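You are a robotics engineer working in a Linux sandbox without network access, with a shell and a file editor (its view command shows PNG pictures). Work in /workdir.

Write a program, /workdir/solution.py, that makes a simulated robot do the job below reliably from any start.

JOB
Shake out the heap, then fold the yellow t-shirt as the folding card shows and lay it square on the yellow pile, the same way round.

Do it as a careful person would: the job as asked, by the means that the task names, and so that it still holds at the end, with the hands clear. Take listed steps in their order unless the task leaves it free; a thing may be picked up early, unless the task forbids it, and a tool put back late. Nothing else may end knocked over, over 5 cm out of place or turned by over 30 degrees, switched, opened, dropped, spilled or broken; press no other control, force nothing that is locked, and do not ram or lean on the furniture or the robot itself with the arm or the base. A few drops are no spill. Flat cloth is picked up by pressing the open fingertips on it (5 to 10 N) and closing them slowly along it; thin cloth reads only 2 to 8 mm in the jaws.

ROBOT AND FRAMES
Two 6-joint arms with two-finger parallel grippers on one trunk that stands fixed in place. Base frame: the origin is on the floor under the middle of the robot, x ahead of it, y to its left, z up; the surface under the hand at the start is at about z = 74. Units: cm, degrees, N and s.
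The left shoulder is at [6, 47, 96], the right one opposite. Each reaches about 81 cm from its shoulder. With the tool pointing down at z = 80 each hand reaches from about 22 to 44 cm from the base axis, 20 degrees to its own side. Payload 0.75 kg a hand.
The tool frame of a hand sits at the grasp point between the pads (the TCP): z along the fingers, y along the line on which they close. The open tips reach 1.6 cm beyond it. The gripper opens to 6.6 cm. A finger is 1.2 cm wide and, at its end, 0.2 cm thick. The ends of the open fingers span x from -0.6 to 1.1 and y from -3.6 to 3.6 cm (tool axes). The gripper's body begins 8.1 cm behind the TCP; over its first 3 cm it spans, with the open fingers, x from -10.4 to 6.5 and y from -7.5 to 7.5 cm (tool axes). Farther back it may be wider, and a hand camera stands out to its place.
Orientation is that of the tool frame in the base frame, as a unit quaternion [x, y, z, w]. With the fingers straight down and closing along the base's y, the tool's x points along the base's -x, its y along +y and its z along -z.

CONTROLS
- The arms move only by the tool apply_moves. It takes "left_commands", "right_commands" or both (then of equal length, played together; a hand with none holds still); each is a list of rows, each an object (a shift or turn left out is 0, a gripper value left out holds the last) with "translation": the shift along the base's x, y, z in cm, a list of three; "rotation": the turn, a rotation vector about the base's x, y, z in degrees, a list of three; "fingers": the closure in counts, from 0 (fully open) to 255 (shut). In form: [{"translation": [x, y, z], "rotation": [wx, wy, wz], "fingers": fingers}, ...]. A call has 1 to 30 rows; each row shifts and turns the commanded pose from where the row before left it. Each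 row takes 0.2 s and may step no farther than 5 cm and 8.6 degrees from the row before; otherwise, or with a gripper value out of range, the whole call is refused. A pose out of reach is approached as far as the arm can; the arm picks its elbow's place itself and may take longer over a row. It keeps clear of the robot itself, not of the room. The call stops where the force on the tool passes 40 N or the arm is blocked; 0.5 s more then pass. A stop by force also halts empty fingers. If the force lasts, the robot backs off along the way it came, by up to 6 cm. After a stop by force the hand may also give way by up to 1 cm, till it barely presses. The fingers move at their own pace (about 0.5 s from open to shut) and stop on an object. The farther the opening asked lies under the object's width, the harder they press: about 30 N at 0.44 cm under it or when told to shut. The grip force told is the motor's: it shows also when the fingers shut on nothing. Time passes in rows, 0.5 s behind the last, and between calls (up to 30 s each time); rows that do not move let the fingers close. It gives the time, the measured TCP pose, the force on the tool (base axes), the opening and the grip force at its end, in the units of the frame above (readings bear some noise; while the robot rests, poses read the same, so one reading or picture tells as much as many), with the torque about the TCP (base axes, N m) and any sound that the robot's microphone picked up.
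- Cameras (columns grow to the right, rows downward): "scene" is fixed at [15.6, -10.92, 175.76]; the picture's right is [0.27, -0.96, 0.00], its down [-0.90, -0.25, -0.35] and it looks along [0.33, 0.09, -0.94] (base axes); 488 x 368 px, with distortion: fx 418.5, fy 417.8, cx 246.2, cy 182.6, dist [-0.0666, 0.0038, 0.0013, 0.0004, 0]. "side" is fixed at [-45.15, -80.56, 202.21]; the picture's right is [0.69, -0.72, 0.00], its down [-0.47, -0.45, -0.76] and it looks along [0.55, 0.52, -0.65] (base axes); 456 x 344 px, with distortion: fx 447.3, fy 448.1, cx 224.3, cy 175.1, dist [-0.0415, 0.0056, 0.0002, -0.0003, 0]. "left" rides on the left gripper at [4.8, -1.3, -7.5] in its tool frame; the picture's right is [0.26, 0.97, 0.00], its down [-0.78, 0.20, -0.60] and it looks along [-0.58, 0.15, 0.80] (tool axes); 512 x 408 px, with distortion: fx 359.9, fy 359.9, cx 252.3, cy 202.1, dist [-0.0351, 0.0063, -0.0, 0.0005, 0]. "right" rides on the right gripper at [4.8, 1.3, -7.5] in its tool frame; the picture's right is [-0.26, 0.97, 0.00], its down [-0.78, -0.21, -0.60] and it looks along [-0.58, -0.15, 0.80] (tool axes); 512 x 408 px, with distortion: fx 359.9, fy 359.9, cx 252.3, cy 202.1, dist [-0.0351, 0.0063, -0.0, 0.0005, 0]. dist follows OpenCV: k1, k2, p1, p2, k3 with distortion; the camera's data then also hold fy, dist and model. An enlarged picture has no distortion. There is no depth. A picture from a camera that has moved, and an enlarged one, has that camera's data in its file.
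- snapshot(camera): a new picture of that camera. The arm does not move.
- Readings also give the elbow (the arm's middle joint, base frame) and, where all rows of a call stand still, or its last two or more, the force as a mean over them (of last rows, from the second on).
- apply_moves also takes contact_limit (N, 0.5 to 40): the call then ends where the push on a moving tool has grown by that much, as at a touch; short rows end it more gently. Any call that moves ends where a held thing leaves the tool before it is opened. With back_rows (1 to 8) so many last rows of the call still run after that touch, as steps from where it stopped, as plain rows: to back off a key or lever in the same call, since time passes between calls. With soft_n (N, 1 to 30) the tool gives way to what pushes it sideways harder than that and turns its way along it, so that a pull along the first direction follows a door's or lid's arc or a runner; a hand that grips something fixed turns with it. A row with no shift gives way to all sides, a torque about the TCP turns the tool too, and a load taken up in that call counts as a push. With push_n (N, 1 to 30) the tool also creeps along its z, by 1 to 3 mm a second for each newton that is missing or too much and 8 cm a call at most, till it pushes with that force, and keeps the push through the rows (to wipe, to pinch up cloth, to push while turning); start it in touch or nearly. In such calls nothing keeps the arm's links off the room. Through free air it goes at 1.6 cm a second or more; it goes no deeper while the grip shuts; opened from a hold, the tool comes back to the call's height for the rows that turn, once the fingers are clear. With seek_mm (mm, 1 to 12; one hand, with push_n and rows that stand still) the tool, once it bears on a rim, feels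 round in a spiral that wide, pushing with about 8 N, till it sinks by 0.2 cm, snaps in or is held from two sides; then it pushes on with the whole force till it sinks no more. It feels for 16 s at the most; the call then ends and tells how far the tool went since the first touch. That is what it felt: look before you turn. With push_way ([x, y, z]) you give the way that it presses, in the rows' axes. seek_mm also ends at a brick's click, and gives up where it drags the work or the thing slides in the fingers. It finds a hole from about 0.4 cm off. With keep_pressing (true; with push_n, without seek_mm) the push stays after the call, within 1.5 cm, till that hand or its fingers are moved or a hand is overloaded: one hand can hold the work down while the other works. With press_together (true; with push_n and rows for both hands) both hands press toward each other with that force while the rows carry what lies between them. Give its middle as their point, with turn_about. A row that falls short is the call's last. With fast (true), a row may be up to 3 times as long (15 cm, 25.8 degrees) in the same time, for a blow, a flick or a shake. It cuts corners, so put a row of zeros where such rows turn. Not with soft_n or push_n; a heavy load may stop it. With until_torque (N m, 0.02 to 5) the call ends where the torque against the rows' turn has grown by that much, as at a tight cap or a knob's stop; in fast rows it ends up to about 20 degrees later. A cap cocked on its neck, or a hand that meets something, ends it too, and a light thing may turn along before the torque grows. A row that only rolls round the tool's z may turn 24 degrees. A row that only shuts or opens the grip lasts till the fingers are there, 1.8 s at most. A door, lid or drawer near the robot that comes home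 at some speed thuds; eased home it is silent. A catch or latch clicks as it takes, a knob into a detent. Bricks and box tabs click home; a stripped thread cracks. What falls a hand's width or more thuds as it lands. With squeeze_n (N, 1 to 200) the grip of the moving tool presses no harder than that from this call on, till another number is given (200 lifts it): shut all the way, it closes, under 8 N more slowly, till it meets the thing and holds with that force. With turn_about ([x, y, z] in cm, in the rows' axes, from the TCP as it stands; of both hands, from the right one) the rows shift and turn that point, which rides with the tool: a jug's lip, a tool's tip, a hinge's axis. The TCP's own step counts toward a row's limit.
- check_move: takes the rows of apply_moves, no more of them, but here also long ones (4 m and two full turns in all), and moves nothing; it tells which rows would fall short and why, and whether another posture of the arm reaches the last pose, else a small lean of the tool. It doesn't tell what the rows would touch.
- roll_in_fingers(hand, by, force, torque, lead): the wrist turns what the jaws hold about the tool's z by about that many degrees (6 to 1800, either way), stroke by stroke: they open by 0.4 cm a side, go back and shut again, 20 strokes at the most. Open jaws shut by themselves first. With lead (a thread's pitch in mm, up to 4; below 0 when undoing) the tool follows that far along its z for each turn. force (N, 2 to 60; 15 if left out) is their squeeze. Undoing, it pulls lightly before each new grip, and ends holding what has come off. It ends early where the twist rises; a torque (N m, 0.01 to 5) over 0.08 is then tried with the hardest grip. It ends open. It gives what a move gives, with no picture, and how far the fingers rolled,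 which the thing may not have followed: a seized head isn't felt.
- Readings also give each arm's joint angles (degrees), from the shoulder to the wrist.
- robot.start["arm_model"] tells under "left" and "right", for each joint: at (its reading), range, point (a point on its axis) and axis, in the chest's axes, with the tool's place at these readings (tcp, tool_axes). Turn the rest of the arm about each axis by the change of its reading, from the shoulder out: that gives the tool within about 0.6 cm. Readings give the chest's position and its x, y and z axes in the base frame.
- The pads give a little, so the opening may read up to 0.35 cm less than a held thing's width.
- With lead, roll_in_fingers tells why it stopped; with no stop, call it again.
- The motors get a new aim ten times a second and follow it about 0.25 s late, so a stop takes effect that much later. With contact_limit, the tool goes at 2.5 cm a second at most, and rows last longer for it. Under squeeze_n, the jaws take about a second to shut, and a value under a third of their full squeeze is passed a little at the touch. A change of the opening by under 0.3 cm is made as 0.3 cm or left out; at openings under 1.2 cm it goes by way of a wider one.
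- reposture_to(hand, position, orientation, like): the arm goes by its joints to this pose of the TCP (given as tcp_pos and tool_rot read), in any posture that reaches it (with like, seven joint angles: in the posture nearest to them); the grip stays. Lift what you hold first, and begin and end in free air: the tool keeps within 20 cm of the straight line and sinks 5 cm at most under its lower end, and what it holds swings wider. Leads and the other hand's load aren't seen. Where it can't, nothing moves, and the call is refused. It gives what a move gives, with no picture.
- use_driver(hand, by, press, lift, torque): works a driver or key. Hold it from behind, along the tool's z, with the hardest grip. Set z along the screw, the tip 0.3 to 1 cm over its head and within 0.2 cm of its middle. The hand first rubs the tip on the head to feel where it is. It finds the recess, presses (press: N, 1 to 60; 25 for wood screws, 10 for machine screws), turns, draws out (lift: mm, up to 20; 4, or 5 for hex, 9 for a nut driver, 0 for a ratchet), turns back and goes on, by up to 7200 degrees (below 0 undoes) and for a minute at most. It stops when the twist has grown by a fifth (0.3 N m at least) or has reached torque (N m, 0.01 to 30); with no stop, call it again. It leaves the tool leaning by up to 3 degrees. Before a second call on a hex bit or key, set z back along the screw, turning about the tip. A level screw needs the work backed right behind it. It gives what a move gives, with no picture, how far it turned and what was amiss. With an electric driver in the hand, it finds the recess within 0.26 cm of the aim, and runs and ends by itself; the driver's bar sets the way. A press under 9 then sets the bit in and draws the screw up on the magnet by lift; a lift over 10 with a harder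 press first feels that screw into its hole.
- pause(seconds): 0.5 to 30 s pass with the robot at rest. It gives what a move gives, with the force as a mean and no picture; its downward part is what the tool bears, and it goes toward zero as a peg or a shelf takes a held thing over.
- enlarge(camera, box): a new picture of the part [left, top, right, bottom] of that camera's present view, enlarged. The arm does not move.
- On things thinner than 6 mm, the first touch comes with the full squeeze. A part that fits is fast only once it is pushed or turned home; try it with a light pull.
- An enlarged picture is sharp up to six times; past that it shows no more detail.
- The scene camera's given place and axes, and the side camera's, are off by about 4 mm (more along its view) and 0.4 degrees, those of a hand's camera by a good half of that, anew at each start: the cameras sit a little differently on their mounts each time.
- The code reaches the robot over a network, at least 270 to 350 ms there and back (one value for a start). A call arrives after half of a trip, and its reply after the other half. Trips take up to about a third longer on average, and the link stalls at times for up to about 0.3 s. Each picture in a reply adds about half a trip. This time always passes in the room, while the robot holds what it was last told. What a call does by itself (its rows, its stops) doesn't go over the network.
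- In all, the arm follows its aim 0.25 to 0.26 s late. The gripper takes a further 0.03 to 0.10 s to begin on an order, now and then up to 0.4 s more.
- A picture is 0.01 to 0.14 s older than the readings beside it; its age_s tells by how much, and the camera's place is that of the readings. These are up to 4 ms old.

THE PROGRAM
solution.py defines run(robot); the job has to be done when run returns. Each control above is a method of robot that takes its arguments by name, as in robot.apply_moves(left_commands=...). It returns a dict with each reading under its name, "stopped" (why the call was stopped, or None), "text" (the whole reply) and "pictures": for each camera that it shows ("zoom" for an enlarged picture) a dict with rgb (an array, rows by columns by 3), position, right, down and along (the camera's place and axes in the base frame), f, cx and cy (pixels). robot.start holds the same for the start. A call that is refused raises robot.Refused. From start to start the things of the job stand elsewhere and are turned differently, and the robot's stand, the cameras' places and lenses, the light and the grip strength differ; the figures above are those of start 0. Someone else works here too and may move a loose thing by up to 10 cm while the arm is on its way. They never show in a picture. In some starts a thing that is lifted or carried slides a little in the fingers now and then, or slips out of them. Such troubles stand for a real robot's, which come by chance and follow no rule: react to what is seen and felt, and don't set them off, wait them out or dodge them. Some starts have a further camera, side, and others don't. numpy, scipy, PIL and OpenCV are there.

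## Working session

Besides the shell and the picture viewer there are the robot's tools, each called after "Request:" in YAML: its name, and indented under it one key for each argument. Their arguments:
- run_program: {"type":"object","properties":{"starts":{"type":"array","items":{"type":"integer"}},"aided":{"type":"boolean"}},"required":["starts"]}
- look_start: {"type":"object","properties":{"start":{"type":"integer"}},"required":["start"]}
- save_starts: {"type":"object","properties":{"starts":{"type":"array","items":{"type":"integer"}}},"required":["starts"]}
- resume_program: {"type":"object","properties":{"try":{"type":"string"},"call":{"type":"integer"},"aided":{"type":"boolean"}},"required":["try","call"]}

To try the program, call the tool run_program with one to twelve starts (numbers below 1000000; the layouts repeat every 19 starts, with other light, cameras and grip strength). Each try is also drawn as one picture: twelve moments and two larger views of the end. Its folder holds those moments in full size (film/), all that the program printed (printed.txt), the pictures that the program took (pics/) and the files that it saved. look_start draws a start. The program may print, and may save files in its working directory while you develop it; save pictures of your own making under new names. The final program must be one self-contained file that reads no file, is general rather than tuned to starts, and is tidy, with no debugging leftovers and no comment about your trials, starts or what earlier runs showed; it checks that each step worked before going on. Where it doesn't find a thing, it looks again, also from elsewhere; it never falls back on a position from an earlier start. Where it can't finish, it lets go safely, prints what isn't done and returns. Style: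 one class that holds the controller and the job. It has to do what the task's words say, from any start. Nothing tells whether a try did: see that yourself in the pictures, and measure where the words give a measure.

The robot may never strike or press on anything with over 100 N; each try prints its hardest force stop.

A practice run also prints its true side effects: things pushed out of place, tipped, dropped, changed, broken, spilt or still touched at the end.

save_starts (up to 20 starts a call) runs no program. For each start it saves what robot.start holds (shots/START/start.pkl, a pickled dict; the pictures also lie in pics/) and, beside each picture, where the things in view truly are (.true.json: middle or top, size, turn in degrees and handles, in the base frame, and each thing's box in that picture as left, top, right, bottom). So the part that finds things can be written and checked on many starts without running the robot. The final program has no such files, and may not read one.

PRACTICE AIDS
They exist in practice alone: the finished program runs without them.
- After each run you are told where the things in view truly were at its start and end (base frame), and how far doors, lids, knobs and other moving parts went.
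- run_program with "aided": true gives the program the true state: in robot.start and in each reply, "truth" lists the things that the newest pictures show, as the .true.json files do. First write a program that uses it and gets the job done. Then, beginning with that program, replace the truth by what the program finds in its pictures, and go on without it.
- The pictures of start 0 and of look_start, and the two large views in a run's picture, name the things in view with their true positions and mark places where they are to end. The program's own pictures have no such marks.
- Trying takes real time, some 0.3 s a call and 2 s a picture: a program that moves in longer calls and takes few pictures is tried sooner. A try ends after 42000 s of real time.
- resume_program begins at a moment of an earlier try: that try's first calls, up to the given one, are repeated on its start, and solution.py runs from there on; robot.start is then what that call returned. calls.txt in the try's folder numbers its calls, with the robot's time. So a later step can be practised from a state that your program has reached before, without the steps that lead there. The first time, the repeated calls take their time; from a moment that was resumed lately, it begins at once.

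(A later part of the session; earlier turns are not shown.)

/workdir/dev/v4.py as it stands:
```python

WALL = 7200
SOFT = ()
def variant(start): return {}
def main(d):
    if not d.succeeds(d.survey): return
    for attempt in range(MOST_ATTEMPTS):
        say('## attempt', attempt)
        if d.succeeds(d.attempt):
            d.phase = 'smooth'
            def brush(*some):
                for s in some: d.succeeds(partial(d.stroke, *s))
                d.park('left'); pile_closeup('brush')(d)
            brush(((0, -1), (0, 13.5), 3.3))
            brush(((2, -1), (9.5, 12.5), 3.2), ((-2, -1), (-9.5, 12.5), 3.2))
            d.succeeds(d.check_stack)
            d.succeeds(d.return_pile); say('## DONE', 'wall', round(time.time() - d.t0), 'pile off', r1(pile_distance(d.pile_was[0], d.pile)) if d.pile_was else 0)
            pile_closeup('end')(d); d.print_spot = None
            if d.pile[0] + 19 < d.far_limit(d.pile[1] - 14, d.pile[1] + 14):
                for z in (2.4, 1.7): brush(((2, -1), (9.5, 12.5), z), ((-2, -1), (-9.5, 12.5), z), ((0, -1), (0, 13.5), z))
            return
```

```bash
cd /workdir && wc src/*.py dev/wrap.py dev/v4.py && cat src/a_base.py
```

```text
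  535  3170 24374 src/a_base.py
  964  6401 54103 src/b_job.py
  144  1106 10393 dev/wrap.py
   21   105  1000 dev/v4.py
 1664 10782 89870 total
"""Shake out a t-shirt, fold it as the card shows and lay it square on its pile.

Lengths are in cm and angles in degrees. A hand's pose is six numbers: the place
of its fingertips, the lean of its fingers (a vector in the table's plane) and
its twist (the bearing of the side that faces away from its camera).
"""
from contextlib import suppress
from functools import partial
from itertools import islice, product
from types import SimpleNamespace

import cv2
import numpy as np
from scipy import ndimage
from scipy.spatial import cKDTree
from scipy.spatial.transform import Rotation
from scipy.stats import siegelslopes

HANDS = ('left', 'right')
MOST_ATTEMPTS, PATIENCE = 12, 1800
TABLE = 74.0
UP, RISE = np.eye(3)[2], np.eye(6)[2]
ROBOT_FRONT, FURTHEST, DECK_EDGE = 19.4, 70.0, (18.0, 82.0)
SHOULDER = {'left': np.array([6.0, 47.0, 96.0]), 'right': np.array([6.0, -47.0, 96.0])}
PARKED = {'left': (20, 62, 104), 'right': (20, -66, 104)}
UPPER_ARM, FOREARM, HAND, FINGERTIP = 30.6, 30.0, 21.6, 1.6
FULL_OPENING, PLAIN_SPEED = 6.6, 4.5
FINGERS_DOWN = Rotation.from_quat([0, 1, 0, 0])
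LEANS = np.array(sorted(np.arange(-60, 130.5, 0.5), key=abs))

# Likely errors: five joints of each arm, then the scene camera's place and direction.
ERROR_SIZES = np.r_[np.radians([1.5, 1.0, 1.0, 3.5, 2.0] * 2), [0.4] * 3, np.radians([0.4] * 3)]

# The flat shirt, as (across, toward the collar) from the middle between its sleeve tips.
HALF_OUTLINE = np.array([(0, 10.6), (5.8, 12.5), (14.7, 8.8), (21, 5), (26, 0),
                         (21, -7.8), (17, -7), (17, -35), (0, -35)])
OUTLINE = np.vstack([HALF_OUTLINE, HALF_OUTLINE[-2::-1] * (-1, 1)])
SLEEVE_TIP, HEM_CORNER, MID_SHOULDER = HALF_OUTLINE[4], HALF_OUTLINE[7], np.array([12, 9.9])

# A folded shirt, as (across, toward the collar) from its middle.
FOLDED_HALF = np.array([10.1, 12.2])
PRINT_SPOT = np.array([0.4, -3.1])
PILE_SKEW = -3.5
PILE_TOP = TABLE + 4.1

# Pictures are redrawn as top views on this grid.
PIXELS, FAR_LEFT, GRID_SHAPE = 5, np.array([90.0, 65.0]), (400, 680)


def expect(condition, complaint):
    if not condition:
        raise RuntimeError(complaint)


def norm(v):
    return np.linalg.norm(v, axis=-1)


def unit(v):
    return np.asarray(v, float) / np.maximum(norm(v), 1e-9)[..., None]


def heading(angle):
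    return np.stack([np.cos(np.radians(angle)), np.sin(np.radians(angle))], -1)


def bearing(v):
    return np.degrees(np.arctan2(v[1], v[0]))


def wrap(angle, period=360):
    return (angle + period / 2) % period - period / 2


def at(point, z):
    return np.array([point[0], point[1], z], float)


def axes(angle):
    """Rows: a shirt's across and collar directions, when its collar points along angle."""
    return np.array([heading(angle + 90), heading(angle)])


def place(local, frame):
    """From a shirt's own coordinates to the table's; frame is (x, y, collar bearing)."""
    return frame[:2] + np.asarray(local) @ axes(frame[2])


def local(points, frame):
    return (np.asarray(points)[..., :2] - frame[:2]) @ axes(frame[2]).T


# ---------------------------------------------------------------- arm geometry

def swing(lean):
    lean = np.asarray(lean, float)
    return Rotation.from_rotvec(np.stack([lean[..., 1], -lean[..., 0], 0 * lean[..., 0]], -1), degrees=True)


def lean_of(direction):
    return unit(direction[:2]) * np.degrees(np.arctan2(norm(direction[:2]), -direction[2]))


def orientation(pose):
    return swing(pose[3:5]) * Rotation.from_euler('z', pose[5], degrees=True) * FINGERS_DOWN


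def outward(hand, point):
    return bearing(np.asarray(point)[:2] - SHOULDER[hand][:2])


def limbs(hand, tip, direction):
    """The wrist as seen from the shoulder, and the forearm's direction."""
    wrist = tip - HAND * direction - SHOULDER[hand]
    span = norm(wrist)
    bend = np.arccos(np.clip((FOREARM ** 2 + span ** 2 - UPPER_ARM ** 2) / (2 * FOREARM * span), -1, 1))
    pitch = (np.arctan2(wrist[..., 2], norm(wrist[..., :2])) - bend)[..., None]
    return wrist, np.concatenate([unit(wrist[..., :2]) * np.cos(pitch), np.sin(pitch)], -1)


def arm_can(hand, tip, leans, stretch=57.5):
    """For each lean: the arm reaches tip, and its wrist stays bent downward."""
    direction = swing(leans).apply(-UP)
    wrist, forearm = limbs(hand, tip, direction)
    straight = (direction * forearm).sum(-1)
    downward = (np.cross(forearm, direction) * np.cross(UP, wrist)).sum(-1) > 0
    return ((norm(wrist) <= stretch) & (norm(wrist[..., :2]) > 14) & downward
            & (straight < np.cos(np.radians(15))) & (straight > -0.4))


def wrist_turn(hand, pose):
    """The angle of an arm's last joint."""
    rotation, roughly = orientation(pose), pose[5] - outward(hand, pose)
    direction = rotation.apply(UP)
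    x, y, _ = rotation.inv().apply(np.cross(limbs(hand, pose[:3], direction)[1], direction))
    return roughly + wrap(bearing((y, -x)) - roughly)


def within_reach(hand, pose):
    """The nearest pose that the arm can take: leaning first, and only then falling short."""
    pose = np.array(pose, float)
    for _ in range(200):
        away = pose[:3] - SHOULDER[hand]
        leans = pose[3:5] + LEANS[:, None] * unit(away[:2])
        for stretch in (57.5, 58.2, 58.8):
            possible = arm_can(hand, pose[:3], leans, stretch)
            if possible.any():
                pose[3:5] = leans[possible.argmax()]
                turn = wrist_turn(hand, pose)
                pose[5] += np.clip(turn, -168, 168) - turn
                return pose
        pose[:2] -= 0.25 * unit(away[:2]) * np.sign(norm(away) - 45)
    return pose


def bulk(hand, pose):
    """Balls that enclose a gripper and its forearm: their middles and radii."""
    rotation = orientation(pose)
    wrist, forearm = limbs(hand, pose[:3], rotation.apply(UP))
    gripper = pose[:3] + rotation.apply([(0, 0, -11), (0, 0, -16), (-8, 0, -11.5)])
    middles = np.vstack([gripper, SHOULDER[hand] + wrist - np.array([[0], [8], [16]]) * forearm])
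    return middles, np.array([6.3, 6.3, 3.2, 5, 4.5, 4.5])


def off_deck(pose):
    """How far a gripper stays from the deck that carries the arms."""
    parts = pose[:3] + orientation(pose).apply([(-8, 0, -11.5), (5, 0, -9.5), (0, 5, -11.2), (0, -5, -11.2), (0, 0, -18)])
    return (norm(np.maximum(parts[:, ::2] - DECK_EDGE, 0)) - (3.2, 2, 3.2, 3.2, 5)).min()


def clearance(one, other):
    return (norm(one[0][:, None] - other[0]) - one[1][:, None] - other[1]).min()


def kept_apart(poses):
    """Poses for both hands, with the grippers leaning away from each other as far as is needed."""
    poses = {hand: within_reach(hand, pose) for hand, pose in poses.items()}
    for _ in range(20):
        left, right = (bulk(hand, poses[hand]) for hand in HANDS)
        if clearance(left, right) > 1.2:
            break
        apart = unit((left[0][0] - right[0][0])[:2]) + (0, 1)
        for hand, sign in zip(HANDS, (-1, 1)):
            leaned = within_reach(hand, poses[hand] + np.r_[0, 0, 0, 2 * sign * apart, 0])
            if off_deck(leaned) > 1:
                poses[hand] = leaned
    return poses


def resampled(route, where, marks=None):
    marks = np.linspace(0, 1, len(route)) if marks is None else marks
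    return np.stack([np.interp(where, marks, column) for column in np.transpose(route)], -1)


def arc(start, end, height):
    """Poses from start to end along half an ellipse."""
    angle = np.linspace(0, np.pi, 13)[1:, None]
    return start + (end - start) * (1 - np.cos(angle)) / 2 + np.sin(angle) * height * RISE


def trailing(length, height, friction=0.7):
    """How far behind a hand the end of a cloth lies, when the hand draws it over the table at that height."""
    middle = length + friction * height
    lying = middle - np.sqrt(middle ** 2 - length ** 2 + height ** 2)
    tension = friction * lying + 1e-6
    return lying + tension * np.arcsinh((length - lying) / tension)


def error_terms(hand, tip, direction, camera):
    """How errors of the arms' joints and of the camera's mount shift a hand in the picture, and turn it."""
    wrist, forearm = limbs(hand, tip, direction)
    level = unit(np.cross(UP, wrist))
    joint_axes = np.array([UP, level, level, forearm, unit(np.cross(forearm, direction))])
    pivots = SHOULDER[hand] + np.array([0 * UP, 0 * UP, wrist - FOREARM * forearm, wrist, wrist])
    own = slice(5 * HANDS.index(hand), 5 * HANDS.index(hand) + 5)
    shift, turn = np.zeros((2, 3, len(ERROR_SIZES)))
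    shift[:, own], turn[:, own] = np.cross(joint_axes, tip - pivots).T, joint_axes.T
    ray = tip - camera
    shift[:, 10:] = np.hstack([np.eye(3), np.cross(np.eye(3), ray).T])
    return shift[:2] - np.outer(ray[:2] / ray[2], shift[2]), turn


def fit_errors(terms, measured):
    """The most plausible errors that explain the measurements; stray ones count for little."""
    terms, measured = np.array(terms) * ERROR_SIZES / 0.12, np.array(measured) / 0.12
    weight = np.ones(len(measured))
    for _ in range(10):
        errors = np.linalg.solve(terms.T * weight @ terms + np.eye(len(ERROR_SIZES)), terms.T * weight @ measured)
        weight = 1 / (1 + ((terms @ errors - measured) / 2) ** 2)
    return errors * ERROR_SIZES


# ---------------------------------------------------------------- pictures

def to_cell(points):
    return ((FAR_LEFT - np.asarray(points)[..., :2]) * PIXELS)[..., ::-1]


def from_cell(cells):
    return FAR_LEFT - np.asarray(cells)[..., ::-1] / PIXELS


GRID = from_cell(np.stack(np.meshgrid(np.arange(GRID_SHAPE[1]), np.arange(GRID_SHAPE[0])), -1))


def sample(image, points):
    cells = np.moveaxis(to_cell(points)[..., ::-1], -1, 0)
    return ndimage.map_coordinates(image.astype(np.float32), cells.reshape(2, -1), order=1).reshape(cells.shape[1:])


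def disc(radius):
    size = 2 * round(radius * PIXELS) + 1
    return cv2.getStructuringElement(cv2.MORPH_ELLIPSE, (size, size))


def grow(mask, radius):
    return cv2.dilate(mask.astype(np.uint8), disc(radius)) > 0


def shrink(mask, radius):
    return cv2.erode(mask.astype(np.uint8), disc(radius)) > 0


def depth_in(mask):
    """Distance from the mask's border: positive inside it, negative outside."""
    inside, outside = (cv2.distanceTransform(m.astype(np.uint8), cv2.DIST_L2, 5) for m in (mask, ~mask))
    return (inside - outside - np.where(mask, 0.5, -0.5)) / PIXELS


def largest(mask):
    labels, count = ndimage.label(mask)
    return labels == 1 + np.bincount(labels.ravel())[1:].argmax() if count else mask


def border(mask):
    return mask & ~ndimage.binary_erosion(mask)


def normals(mask, points):
    """The ways out of a mask at points on its border."""
    down, right = np.gradient(ndimage.gaussian_filter(depth_in(mask), 0.8 * PIXELS))
    return unit(np.stack([sample(down, points), sample(right, points)], -1))


def cloth_in(view):
    cloth = ndimage.binary_fill_holes(shrink(grow(view.yellow, 0.4), 0.4) | grow(view.purple, 0.6) & grow(view.yellow, 6))
    return cloth & (GRID[..., 0] > ROBOT_FRONT) & (GRID[..., 0] < FURTHEST)


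def project(picture, points):
    offset = np.asarray(points, float) - picture['position']
    x, y = (offset @ picture[axis] / (offset @ picture['along']) for axis in ('right', 'down'))
    if picture.get('dist') is not None:
        k1, k2, p1, p2, k3 = picture['dist']
        r2 = x * x + y * y
        gain = 1 + k1 * r2 + k2 * r2 ** 2 + k3 * r2 ** 3
        x, y = (x * gain + 2 * p1 * x * y + p2 * (r2 + 2 * x * x),
                y * gain + p1 * (r2 + 2 * y * y) + 2 * p2 * x * y)
    return np.stack([picture['f'] * x + picture['cx'], picture.get('fy', picture['f']) * y + picture['cy']], -1)


def wood_tint(green, tint, seen):
    """The table's tint at each brightness: it fades where sunlight nearly blinds the camera."""
    even = ndimage.maximum_filter(green, 7) - ndimage.minimum_filter(green, 7) < 0.13 * green
    plain = seen & even & (green > 60)
    counts = np.histogram2d(green[plain], tint[plain], [np.arange(0, 261, 4), np.arange(0.1, 0.581, 0.01)])[0]
    counts = ndimage.gaussian_filter(counts, (0.7, 1.2))
    commonest = 11 + counts[:, 11:].sum(0).argmax()
    first = counts[:, commonest].argmax()
    ridge = np.zeros(len(counts))
    for levels in (range(first, len(counts)), range(first, -1, -1)):
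        index = commonest
        for level in levels:
            lowest = max(index - 4, 0)
            near = counts[level, lowest:index + 4]
            if near.max() > 4:
                index = lowest + near.argmax()
            ridge[level] = 0.105 + 0.01 * index
    return np.interp(green, np.arange(2, 260, 4), ndimage.gaussian_filter1d(ridge, 1))


def glaring_cloth(glare, cloth, blue):
    """The glare that lies on cloth: an edge parts it from the table, and it is not just as bright as that."""
    near = glare & (depth_in(cloth) > -9) & (GRID[..., 0] < FURTHEST - 10)
    calm = shrink(ndimage.gaussian_gradient_magnitude(np.log(blue), 2) < 0.015, 0.2) & ~cloth
    table = ndimage.binary_propagation(calm & ~grow(near | cloth, 1.2), mask=calm)
    brightest = ndimage.maximum_filter(ndimage.gaussian_filter(blue, 2) * table, 6 * PIXELS)
    alike = (blue > 0.86 * brightest) & (blue < 1.05 * brightest) & ~cloth
    steady = (abs(ndimage.gaussian_filter(np.log(blue), (1, 3), order=(0, 1))) < 0.011) & ~cloth
    strips = ndimage.binary_opening(steady, np.ones((2, 14 * PIXELS)))
    near &= ~grow(ndimage.binary_propagation(table, mask=table | alike | strips), 0.4)
    patches = grow(shrink(grow(cloth | near, 1.0), 1.8), 1.0) & grow(shrink(near, 0.2), 1.6)
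    return ndimage.binary_propagation(cloth, mask=cloth | patches)


def top_view(picture, z=TABLE + 0.4):
    """The picture as seen from straight above at height z, sorted by colour."""
    points = np.dstack([GRID, np.full(GRID_SHAPE, z)])
    pixels = project(picture, points).astype(np.float32)
    ahead = unit(points - picture['position']) @ picture['along'] > 0.6
    seen = ahead & ((pixels > 1) & (pixels < np.array(picture['rgb'].shape[1::-1]) - 2)).all(-1)
    rgb = cv2.remap(picture['rgb'], pixels[..., 0], pixels[..., 1], cv2.INTER_LINEAR, borderMode=cv2.BORDER_REPLICATE)
    red, green, blue = np.moveaxis(cv2.GaussianBlur(rgb.astype(np.float32), (0, 0), 0.9) + 2, -1, 0)
    tint = np.log(green / blue)
    excess = tint - wood_tint(green, tint, seen)
    white = max(np.percentile(green[seen], 99.9), 215)
    warm = seen & (red > 0.96 * np.minimum(green, np.percentile(red[seen], 99.5)))
    tinted = warm & (green > 30) & (excess > np.clip(0.0033 * (white - green), 0.035, 0.19))
    wood = warm & (green > 45) & (excess > -0.13) & (tint > 0.14)
    plain = green[shrink(wood & ~tinted, 1.5) & (abs(excess) < 0.06)]
    glare = warm & (green > min(np.percentile(np.r_[plain, 255], 99.7) + 2, max(white - 14, 224)))
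    yellow = tinted & (excess > 0.07)
    yellow |= glaring_cloth(glare | tinted & (green > white - 22), shrink(yellow, 0.3), blue)
    wood &= ~yellow
    purple = seen & (tint < -0.12) & (red > 1.1 * green)
    return SimpleNamespace(rgb=rgb, green=green, seen=seen, yellow=yellow, wood=wood, purple=purple)


def merged(first, *others):
    """One top view: where the first does not reach, the table and the cloth that the others show fill in."""
    shown = [shrink(first.seen, 0.4)] + [shrink(view.seen, 0.4) & (view.wood | view.yellow | view.purple) for view in others]
    cells = np.argmax(shown, 0), *np.indices(GRID_SHAPE)
    return SimpleNamespace(**{name: np.array([vars(view)[name] for view in (first, *others)])[cells] for name in vars(first)})


def find_fingertips(picture, tip, rotation):
    """Where an enlarged picture shows the end of the shut fingers, at the height of tip."""
    red, _, blue = np.moveaxis(cv2.GaussianBlur(picture['rgb'].astype(np.float32), (0, 0), 1.5) + 2, -1, 0)
    warmth, background = np.log(red / blue), np.percentile(red, 70)
    darkest = red <= np.percentile(red, 5)
    grey = (abs(warmth - np.median(warmth[darkest]) - 0.05) < 0.3) & (red < 0.72 * background)
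    pixels = np.argwhere(largest(ndimage.binary_opening(grey, iterations=2)))[:, ::-1]
    if len(pixels) < 200:
        return None
    origin, behind, beside = project(picture, [tip, tip - rotation.apply(UP), tip + rotation.apply([1, 0, 0])])
    basis = np.array([origin - behind, beside - origin])
    along, across = np.linalg.solve(basis.T, (pixels - origin).T)
    end = np.sort(along)[-10]
    across = across[abs(along - end + 0.5) < 0.08]
    if len(across) < 5 or not 1.05 < np.ptp(across) < 2.0:
        return None
    u, v = origin + np.array([end, (across.min() + across.max()) / 2 + 0.1]) @ basis
    ray = (np.array(picture['along']) + np.array(picture['right']) * (u - picture['cx']) / picture['f']
           + np.array(picture['down']) * (v - picture['cy']) / picture['f'])
    found = picture['position'] + ray * (tip[2] - picture['position'][2]) / ray[2]
    return found[:2] if norm(found - tip) < 4.5 else None


def find_front_edge(view):
    """The table's front edge, as its distance from the robot and the bearing of its normal.

    It is the clearest sharp and straight change of colour between the robot and the cloth;
    where there is none, the table comes right up to the robot.
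    """
    red, green, blue = np.moveaxis(np.log(view.rgb + 4.0), -1, 0)
    cloth = largest(shrink(view.yellow, 1))
    angles, distances, along = np.arange(-54.0, 55.0), np.arange(16, 48, 0.25), np.arange(-50.0, 50.0)
    lines = np.array([distances[:, None, None] * heading(a) + along[:, None] * heading(a + 90) for a in angles])
    wood = sample(view.wood & shrink(view.seen, 1.5) & ~grow(view.yellow, 2), lines)[:, 8:] > 0.5
    change = 0
    for shade, step in ((green, 0.3), (red - green, 0.05), (green - blue, 0.2)):
        values = sample(shade, lines)
        slope = (np.clip((values[:, 6:-2] - values[:, 2:-6]) / step, -1, 1) * wood).sum(-1)
        further_in = np.roll(slope, -6, 1)
        change += (slope - further_in) ** 2 * (abs(slope) > abs(further_in))
    distances = distances[4:-4]
    possible = (distances > ROBOT_FRONT) & (distances < (GRID[cloth] @ heading(angles).T).min(0, initial=40)[:, None])
    score = change * distances * possible * (change == ndimage.maximum_filter(change, (5, 9)))
    row, column = np.unravel_index(score.argmax(), score.shape)
    return (distances[column], angles[row]) if change[row, column] > 37 ** 2 else (ROBOT_FRONT, 0)


def find_folded(view, print_spot, near=None):
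    """The frame of the folded shirt whose print shows in a view at its height, or None."""
    cloth = ndimage.binary_fill_holes(view.yellow | view.purple)
    evidence = ndimage.gaussian_filter(cloth.astype(np.float32) - (~cloth & view.wood), 1.5)
    steps = np.linspace(-1, 1, 13)[:, None]
    sides = [(steps * (0.5 * sign, 8) + (9.7 * sign + 0.2, 0), (sign, 0)) for sign in (1, -1)]
    sides += [(steps * (7.5, 0) + (0, 11.6 * sign - 0.3), (0, sign)) for sign in (1, -1)]
    rim, away = np.vstack([p for p, _ in sides]), np.repeat([d for _, d in sides], len(steps), 0)
    skew = np.array([0, 0, PILE_SKEW])
    offsets = np.linspace(0.3, 2.1, 7)[:, None, None] * away
    angles = np.arange(-180, 180, 0.5) if near is None else near[2] + np.arange(-50, 50, 0.5)
    labels, count = ndimage.label(view.purple & cloth)
    best, best_score = None, 0.45
    for label in range(1, count + 1):
        spot = GRID[labels == label]
        if not 18 < len(spot) / PIXELS ** 2 < 42 or (near is not None and norm(spot.mean(0) - near[:2]) > 20):
            continue
        frames = np.array([np.r_[spot.mean(0) - print_spot @ axes(angle), angle] for angle in angles])
        contrast = sample(evidence, np.array([place([rim - offsets, rim + offsets], frame + skew) for frame in frames]))
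        score = ndimage.gaussian_filter1d((contrast[:, 0] - contrast[:, 1]).mean((1, 2)) / 2, 3)
        if score.max() > best_score:
            best, best_score = frames[score.argmax()], score.max()
    return best


def register(points, outline, frame, hold_turn=0.0):
    """Fit a frame so that the points lie on the outline. Returns it and the points' distances."""
    tree, frame = cKDTree(outline), np.array(frame, float)
    for scale in np.geomspace(4, 0.7, 60):
        own = local(points, frame)
        distance, nearest = tree.query(own)
        weight = 1 / (1 + (distance / scale) ** 2)
        weight /= weight.sum()
        here, there = own - weight @ own, outline[nearest] - weight @ outline[nearest]
        turn = np.arctan2(weight @ (here[:, 0] * there[:, 1] - here[:, 1] * there[:, 0]),
                          weight @ (here * there).sum(-1) + hold_turn)
        middle = place(weight @ own, frame)
        frame[2] += np.degrees(turn)
        frame[:2] = middle - (weight @ outline[nearest]) @ axes(frame[2])
    return frame, distance


def traced(corners, step=0.2):
    """Points all along the line through some corners."""
    return np.vstack([np.linspace(a, b, int(norm(b - a) / step) + 1, endpoint=False) for a, b in zip(corners, corners[1:])])


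def furthest(points, direction):
    """The corner of a set of points that lies furthest in a direction."""
    reach = points @ unit(direction)
    return points[reach > reach.max() - 0.25].mean(0)


def find_sleeve(shirt, where=True):
    """A sleeve that lies flat, with its tip in a region: that tip, its side of the shirt and the collar's bearing; or None."""
    depth, tips, angles = depth_in(shirt), GRID[border(shirt) & where][::3], np.arange(0, 360, 4.0)
    shape = traced(np.vstack([HALF_OUTLINE[1:7], (17, -13)]), 1.0)[3:] - SLEEVE_TIP
    best, least = None, 0.49
    for side in (1, -1):
        turns = np.array([axes(angle) * [[side], [1]] for angle in angles])
        misfit = np.minimum(abs(sample(depth, tips[:, None, None] + shape @ turns)), 2.5).mean(-1)
        misfit += sample(depth, tips[:, None] + (-8, 1) @ turns) < 2
        if misfit.min() < least:
            tip, turn = np.unravel_index(misfit.argmin(), misfit.shape)
            corner = furthest(GRID[shirt & (norm(GRID - tips[tip]) < 4)], turns[turn, 0])
            best, least = SimpleNamespace(tip=corner, side=side, collar=angles[turn]), misfit.min()
    return best


def loose_corner(shirt):
    """A sleeve's tip, or the far corner of the part that sticks out furthest, or else the cloth's right end."""
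    sleeve = find_sleeve(shirt)
    if sleeve:
        return sleeve.tip
    radius = min(5.0, 0.8 * depth_in(shirt).max())
    body = largest(grow(shrink(shirt, radius), radius))
    length = -depth_in(body) * shirt
    if length.max() < 3.2:
        return furthest(GRID[shirt], (0, -1))
    end = GRID.reshape(-1, 2)[length.argmax()]
    part = shirt & (length > 0.4 * length.max()) & (norm(GRID - end) < 9)
    return furthest(GRID[part], unit(end - GRID[body].mean(0)) + (0.9, 0))


def trailing_corner(shirt):
    """The corner that hung lowest, when the shirt has been trailed to the right."""
    return furthest(GRID[shirt], (-0.2, 1))


def free_corner(where, beyond, shirt):
    """The corner that lies free in a region, further ahead than beyond, when the shirt is draped from two others."""
    sleeve = find_sleeve(shirt, where)
    if sleeve:
        return sleeve.tip
    bluntness = cv2.filter2D(shirt.astype(np.float32), -1, disc(4) / disc(4).sum())
    bluntness[~border(shirt)] = 1
    sharpest = where & (bluntness < 0.38) & (bluntness == ndimage.minimum_filter(bluntness, 5 * PIXELS))
    return min(GRID[sharpest & (GRID[..., 0] > beyond)], key=lambda corner: corner[1],
               default=furthest(GRID[shirt & where], (1, 0.1)))


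def far_left_corner(shirt):
    return furthest(GRID[shirt], (1, 1))


def hem_lies_free(beyond, shirt):
    """Whether the shirt is draped from both its sleeves, so that all of its hem lies further ahead than beyond."""
    x, y = GRID[shirt].T
    return x.max() > beyond and np.ptp(y[abs(x - x.max() + 6) < 0.3]) > 30 and not find_sleeve(shirt)


def half_spans(frame):
    """How far a folded shirt reaches from its middle along the table's x and y."""
    return FOLDED_HALF @ abs(axes(frame[2]))


def after_push(frame, way, length, turn):
    """Where a folded shirt gets to if it is pushed along the bearing way while it turns steadily."""
    return frame + np.r_[length * heading(way + turn / 2), turn]


def pile_distance(one, other):
    return np.hypot(norm(one[:2] - other[:2]), wrap(one[2] - other[2]) / 6)
```

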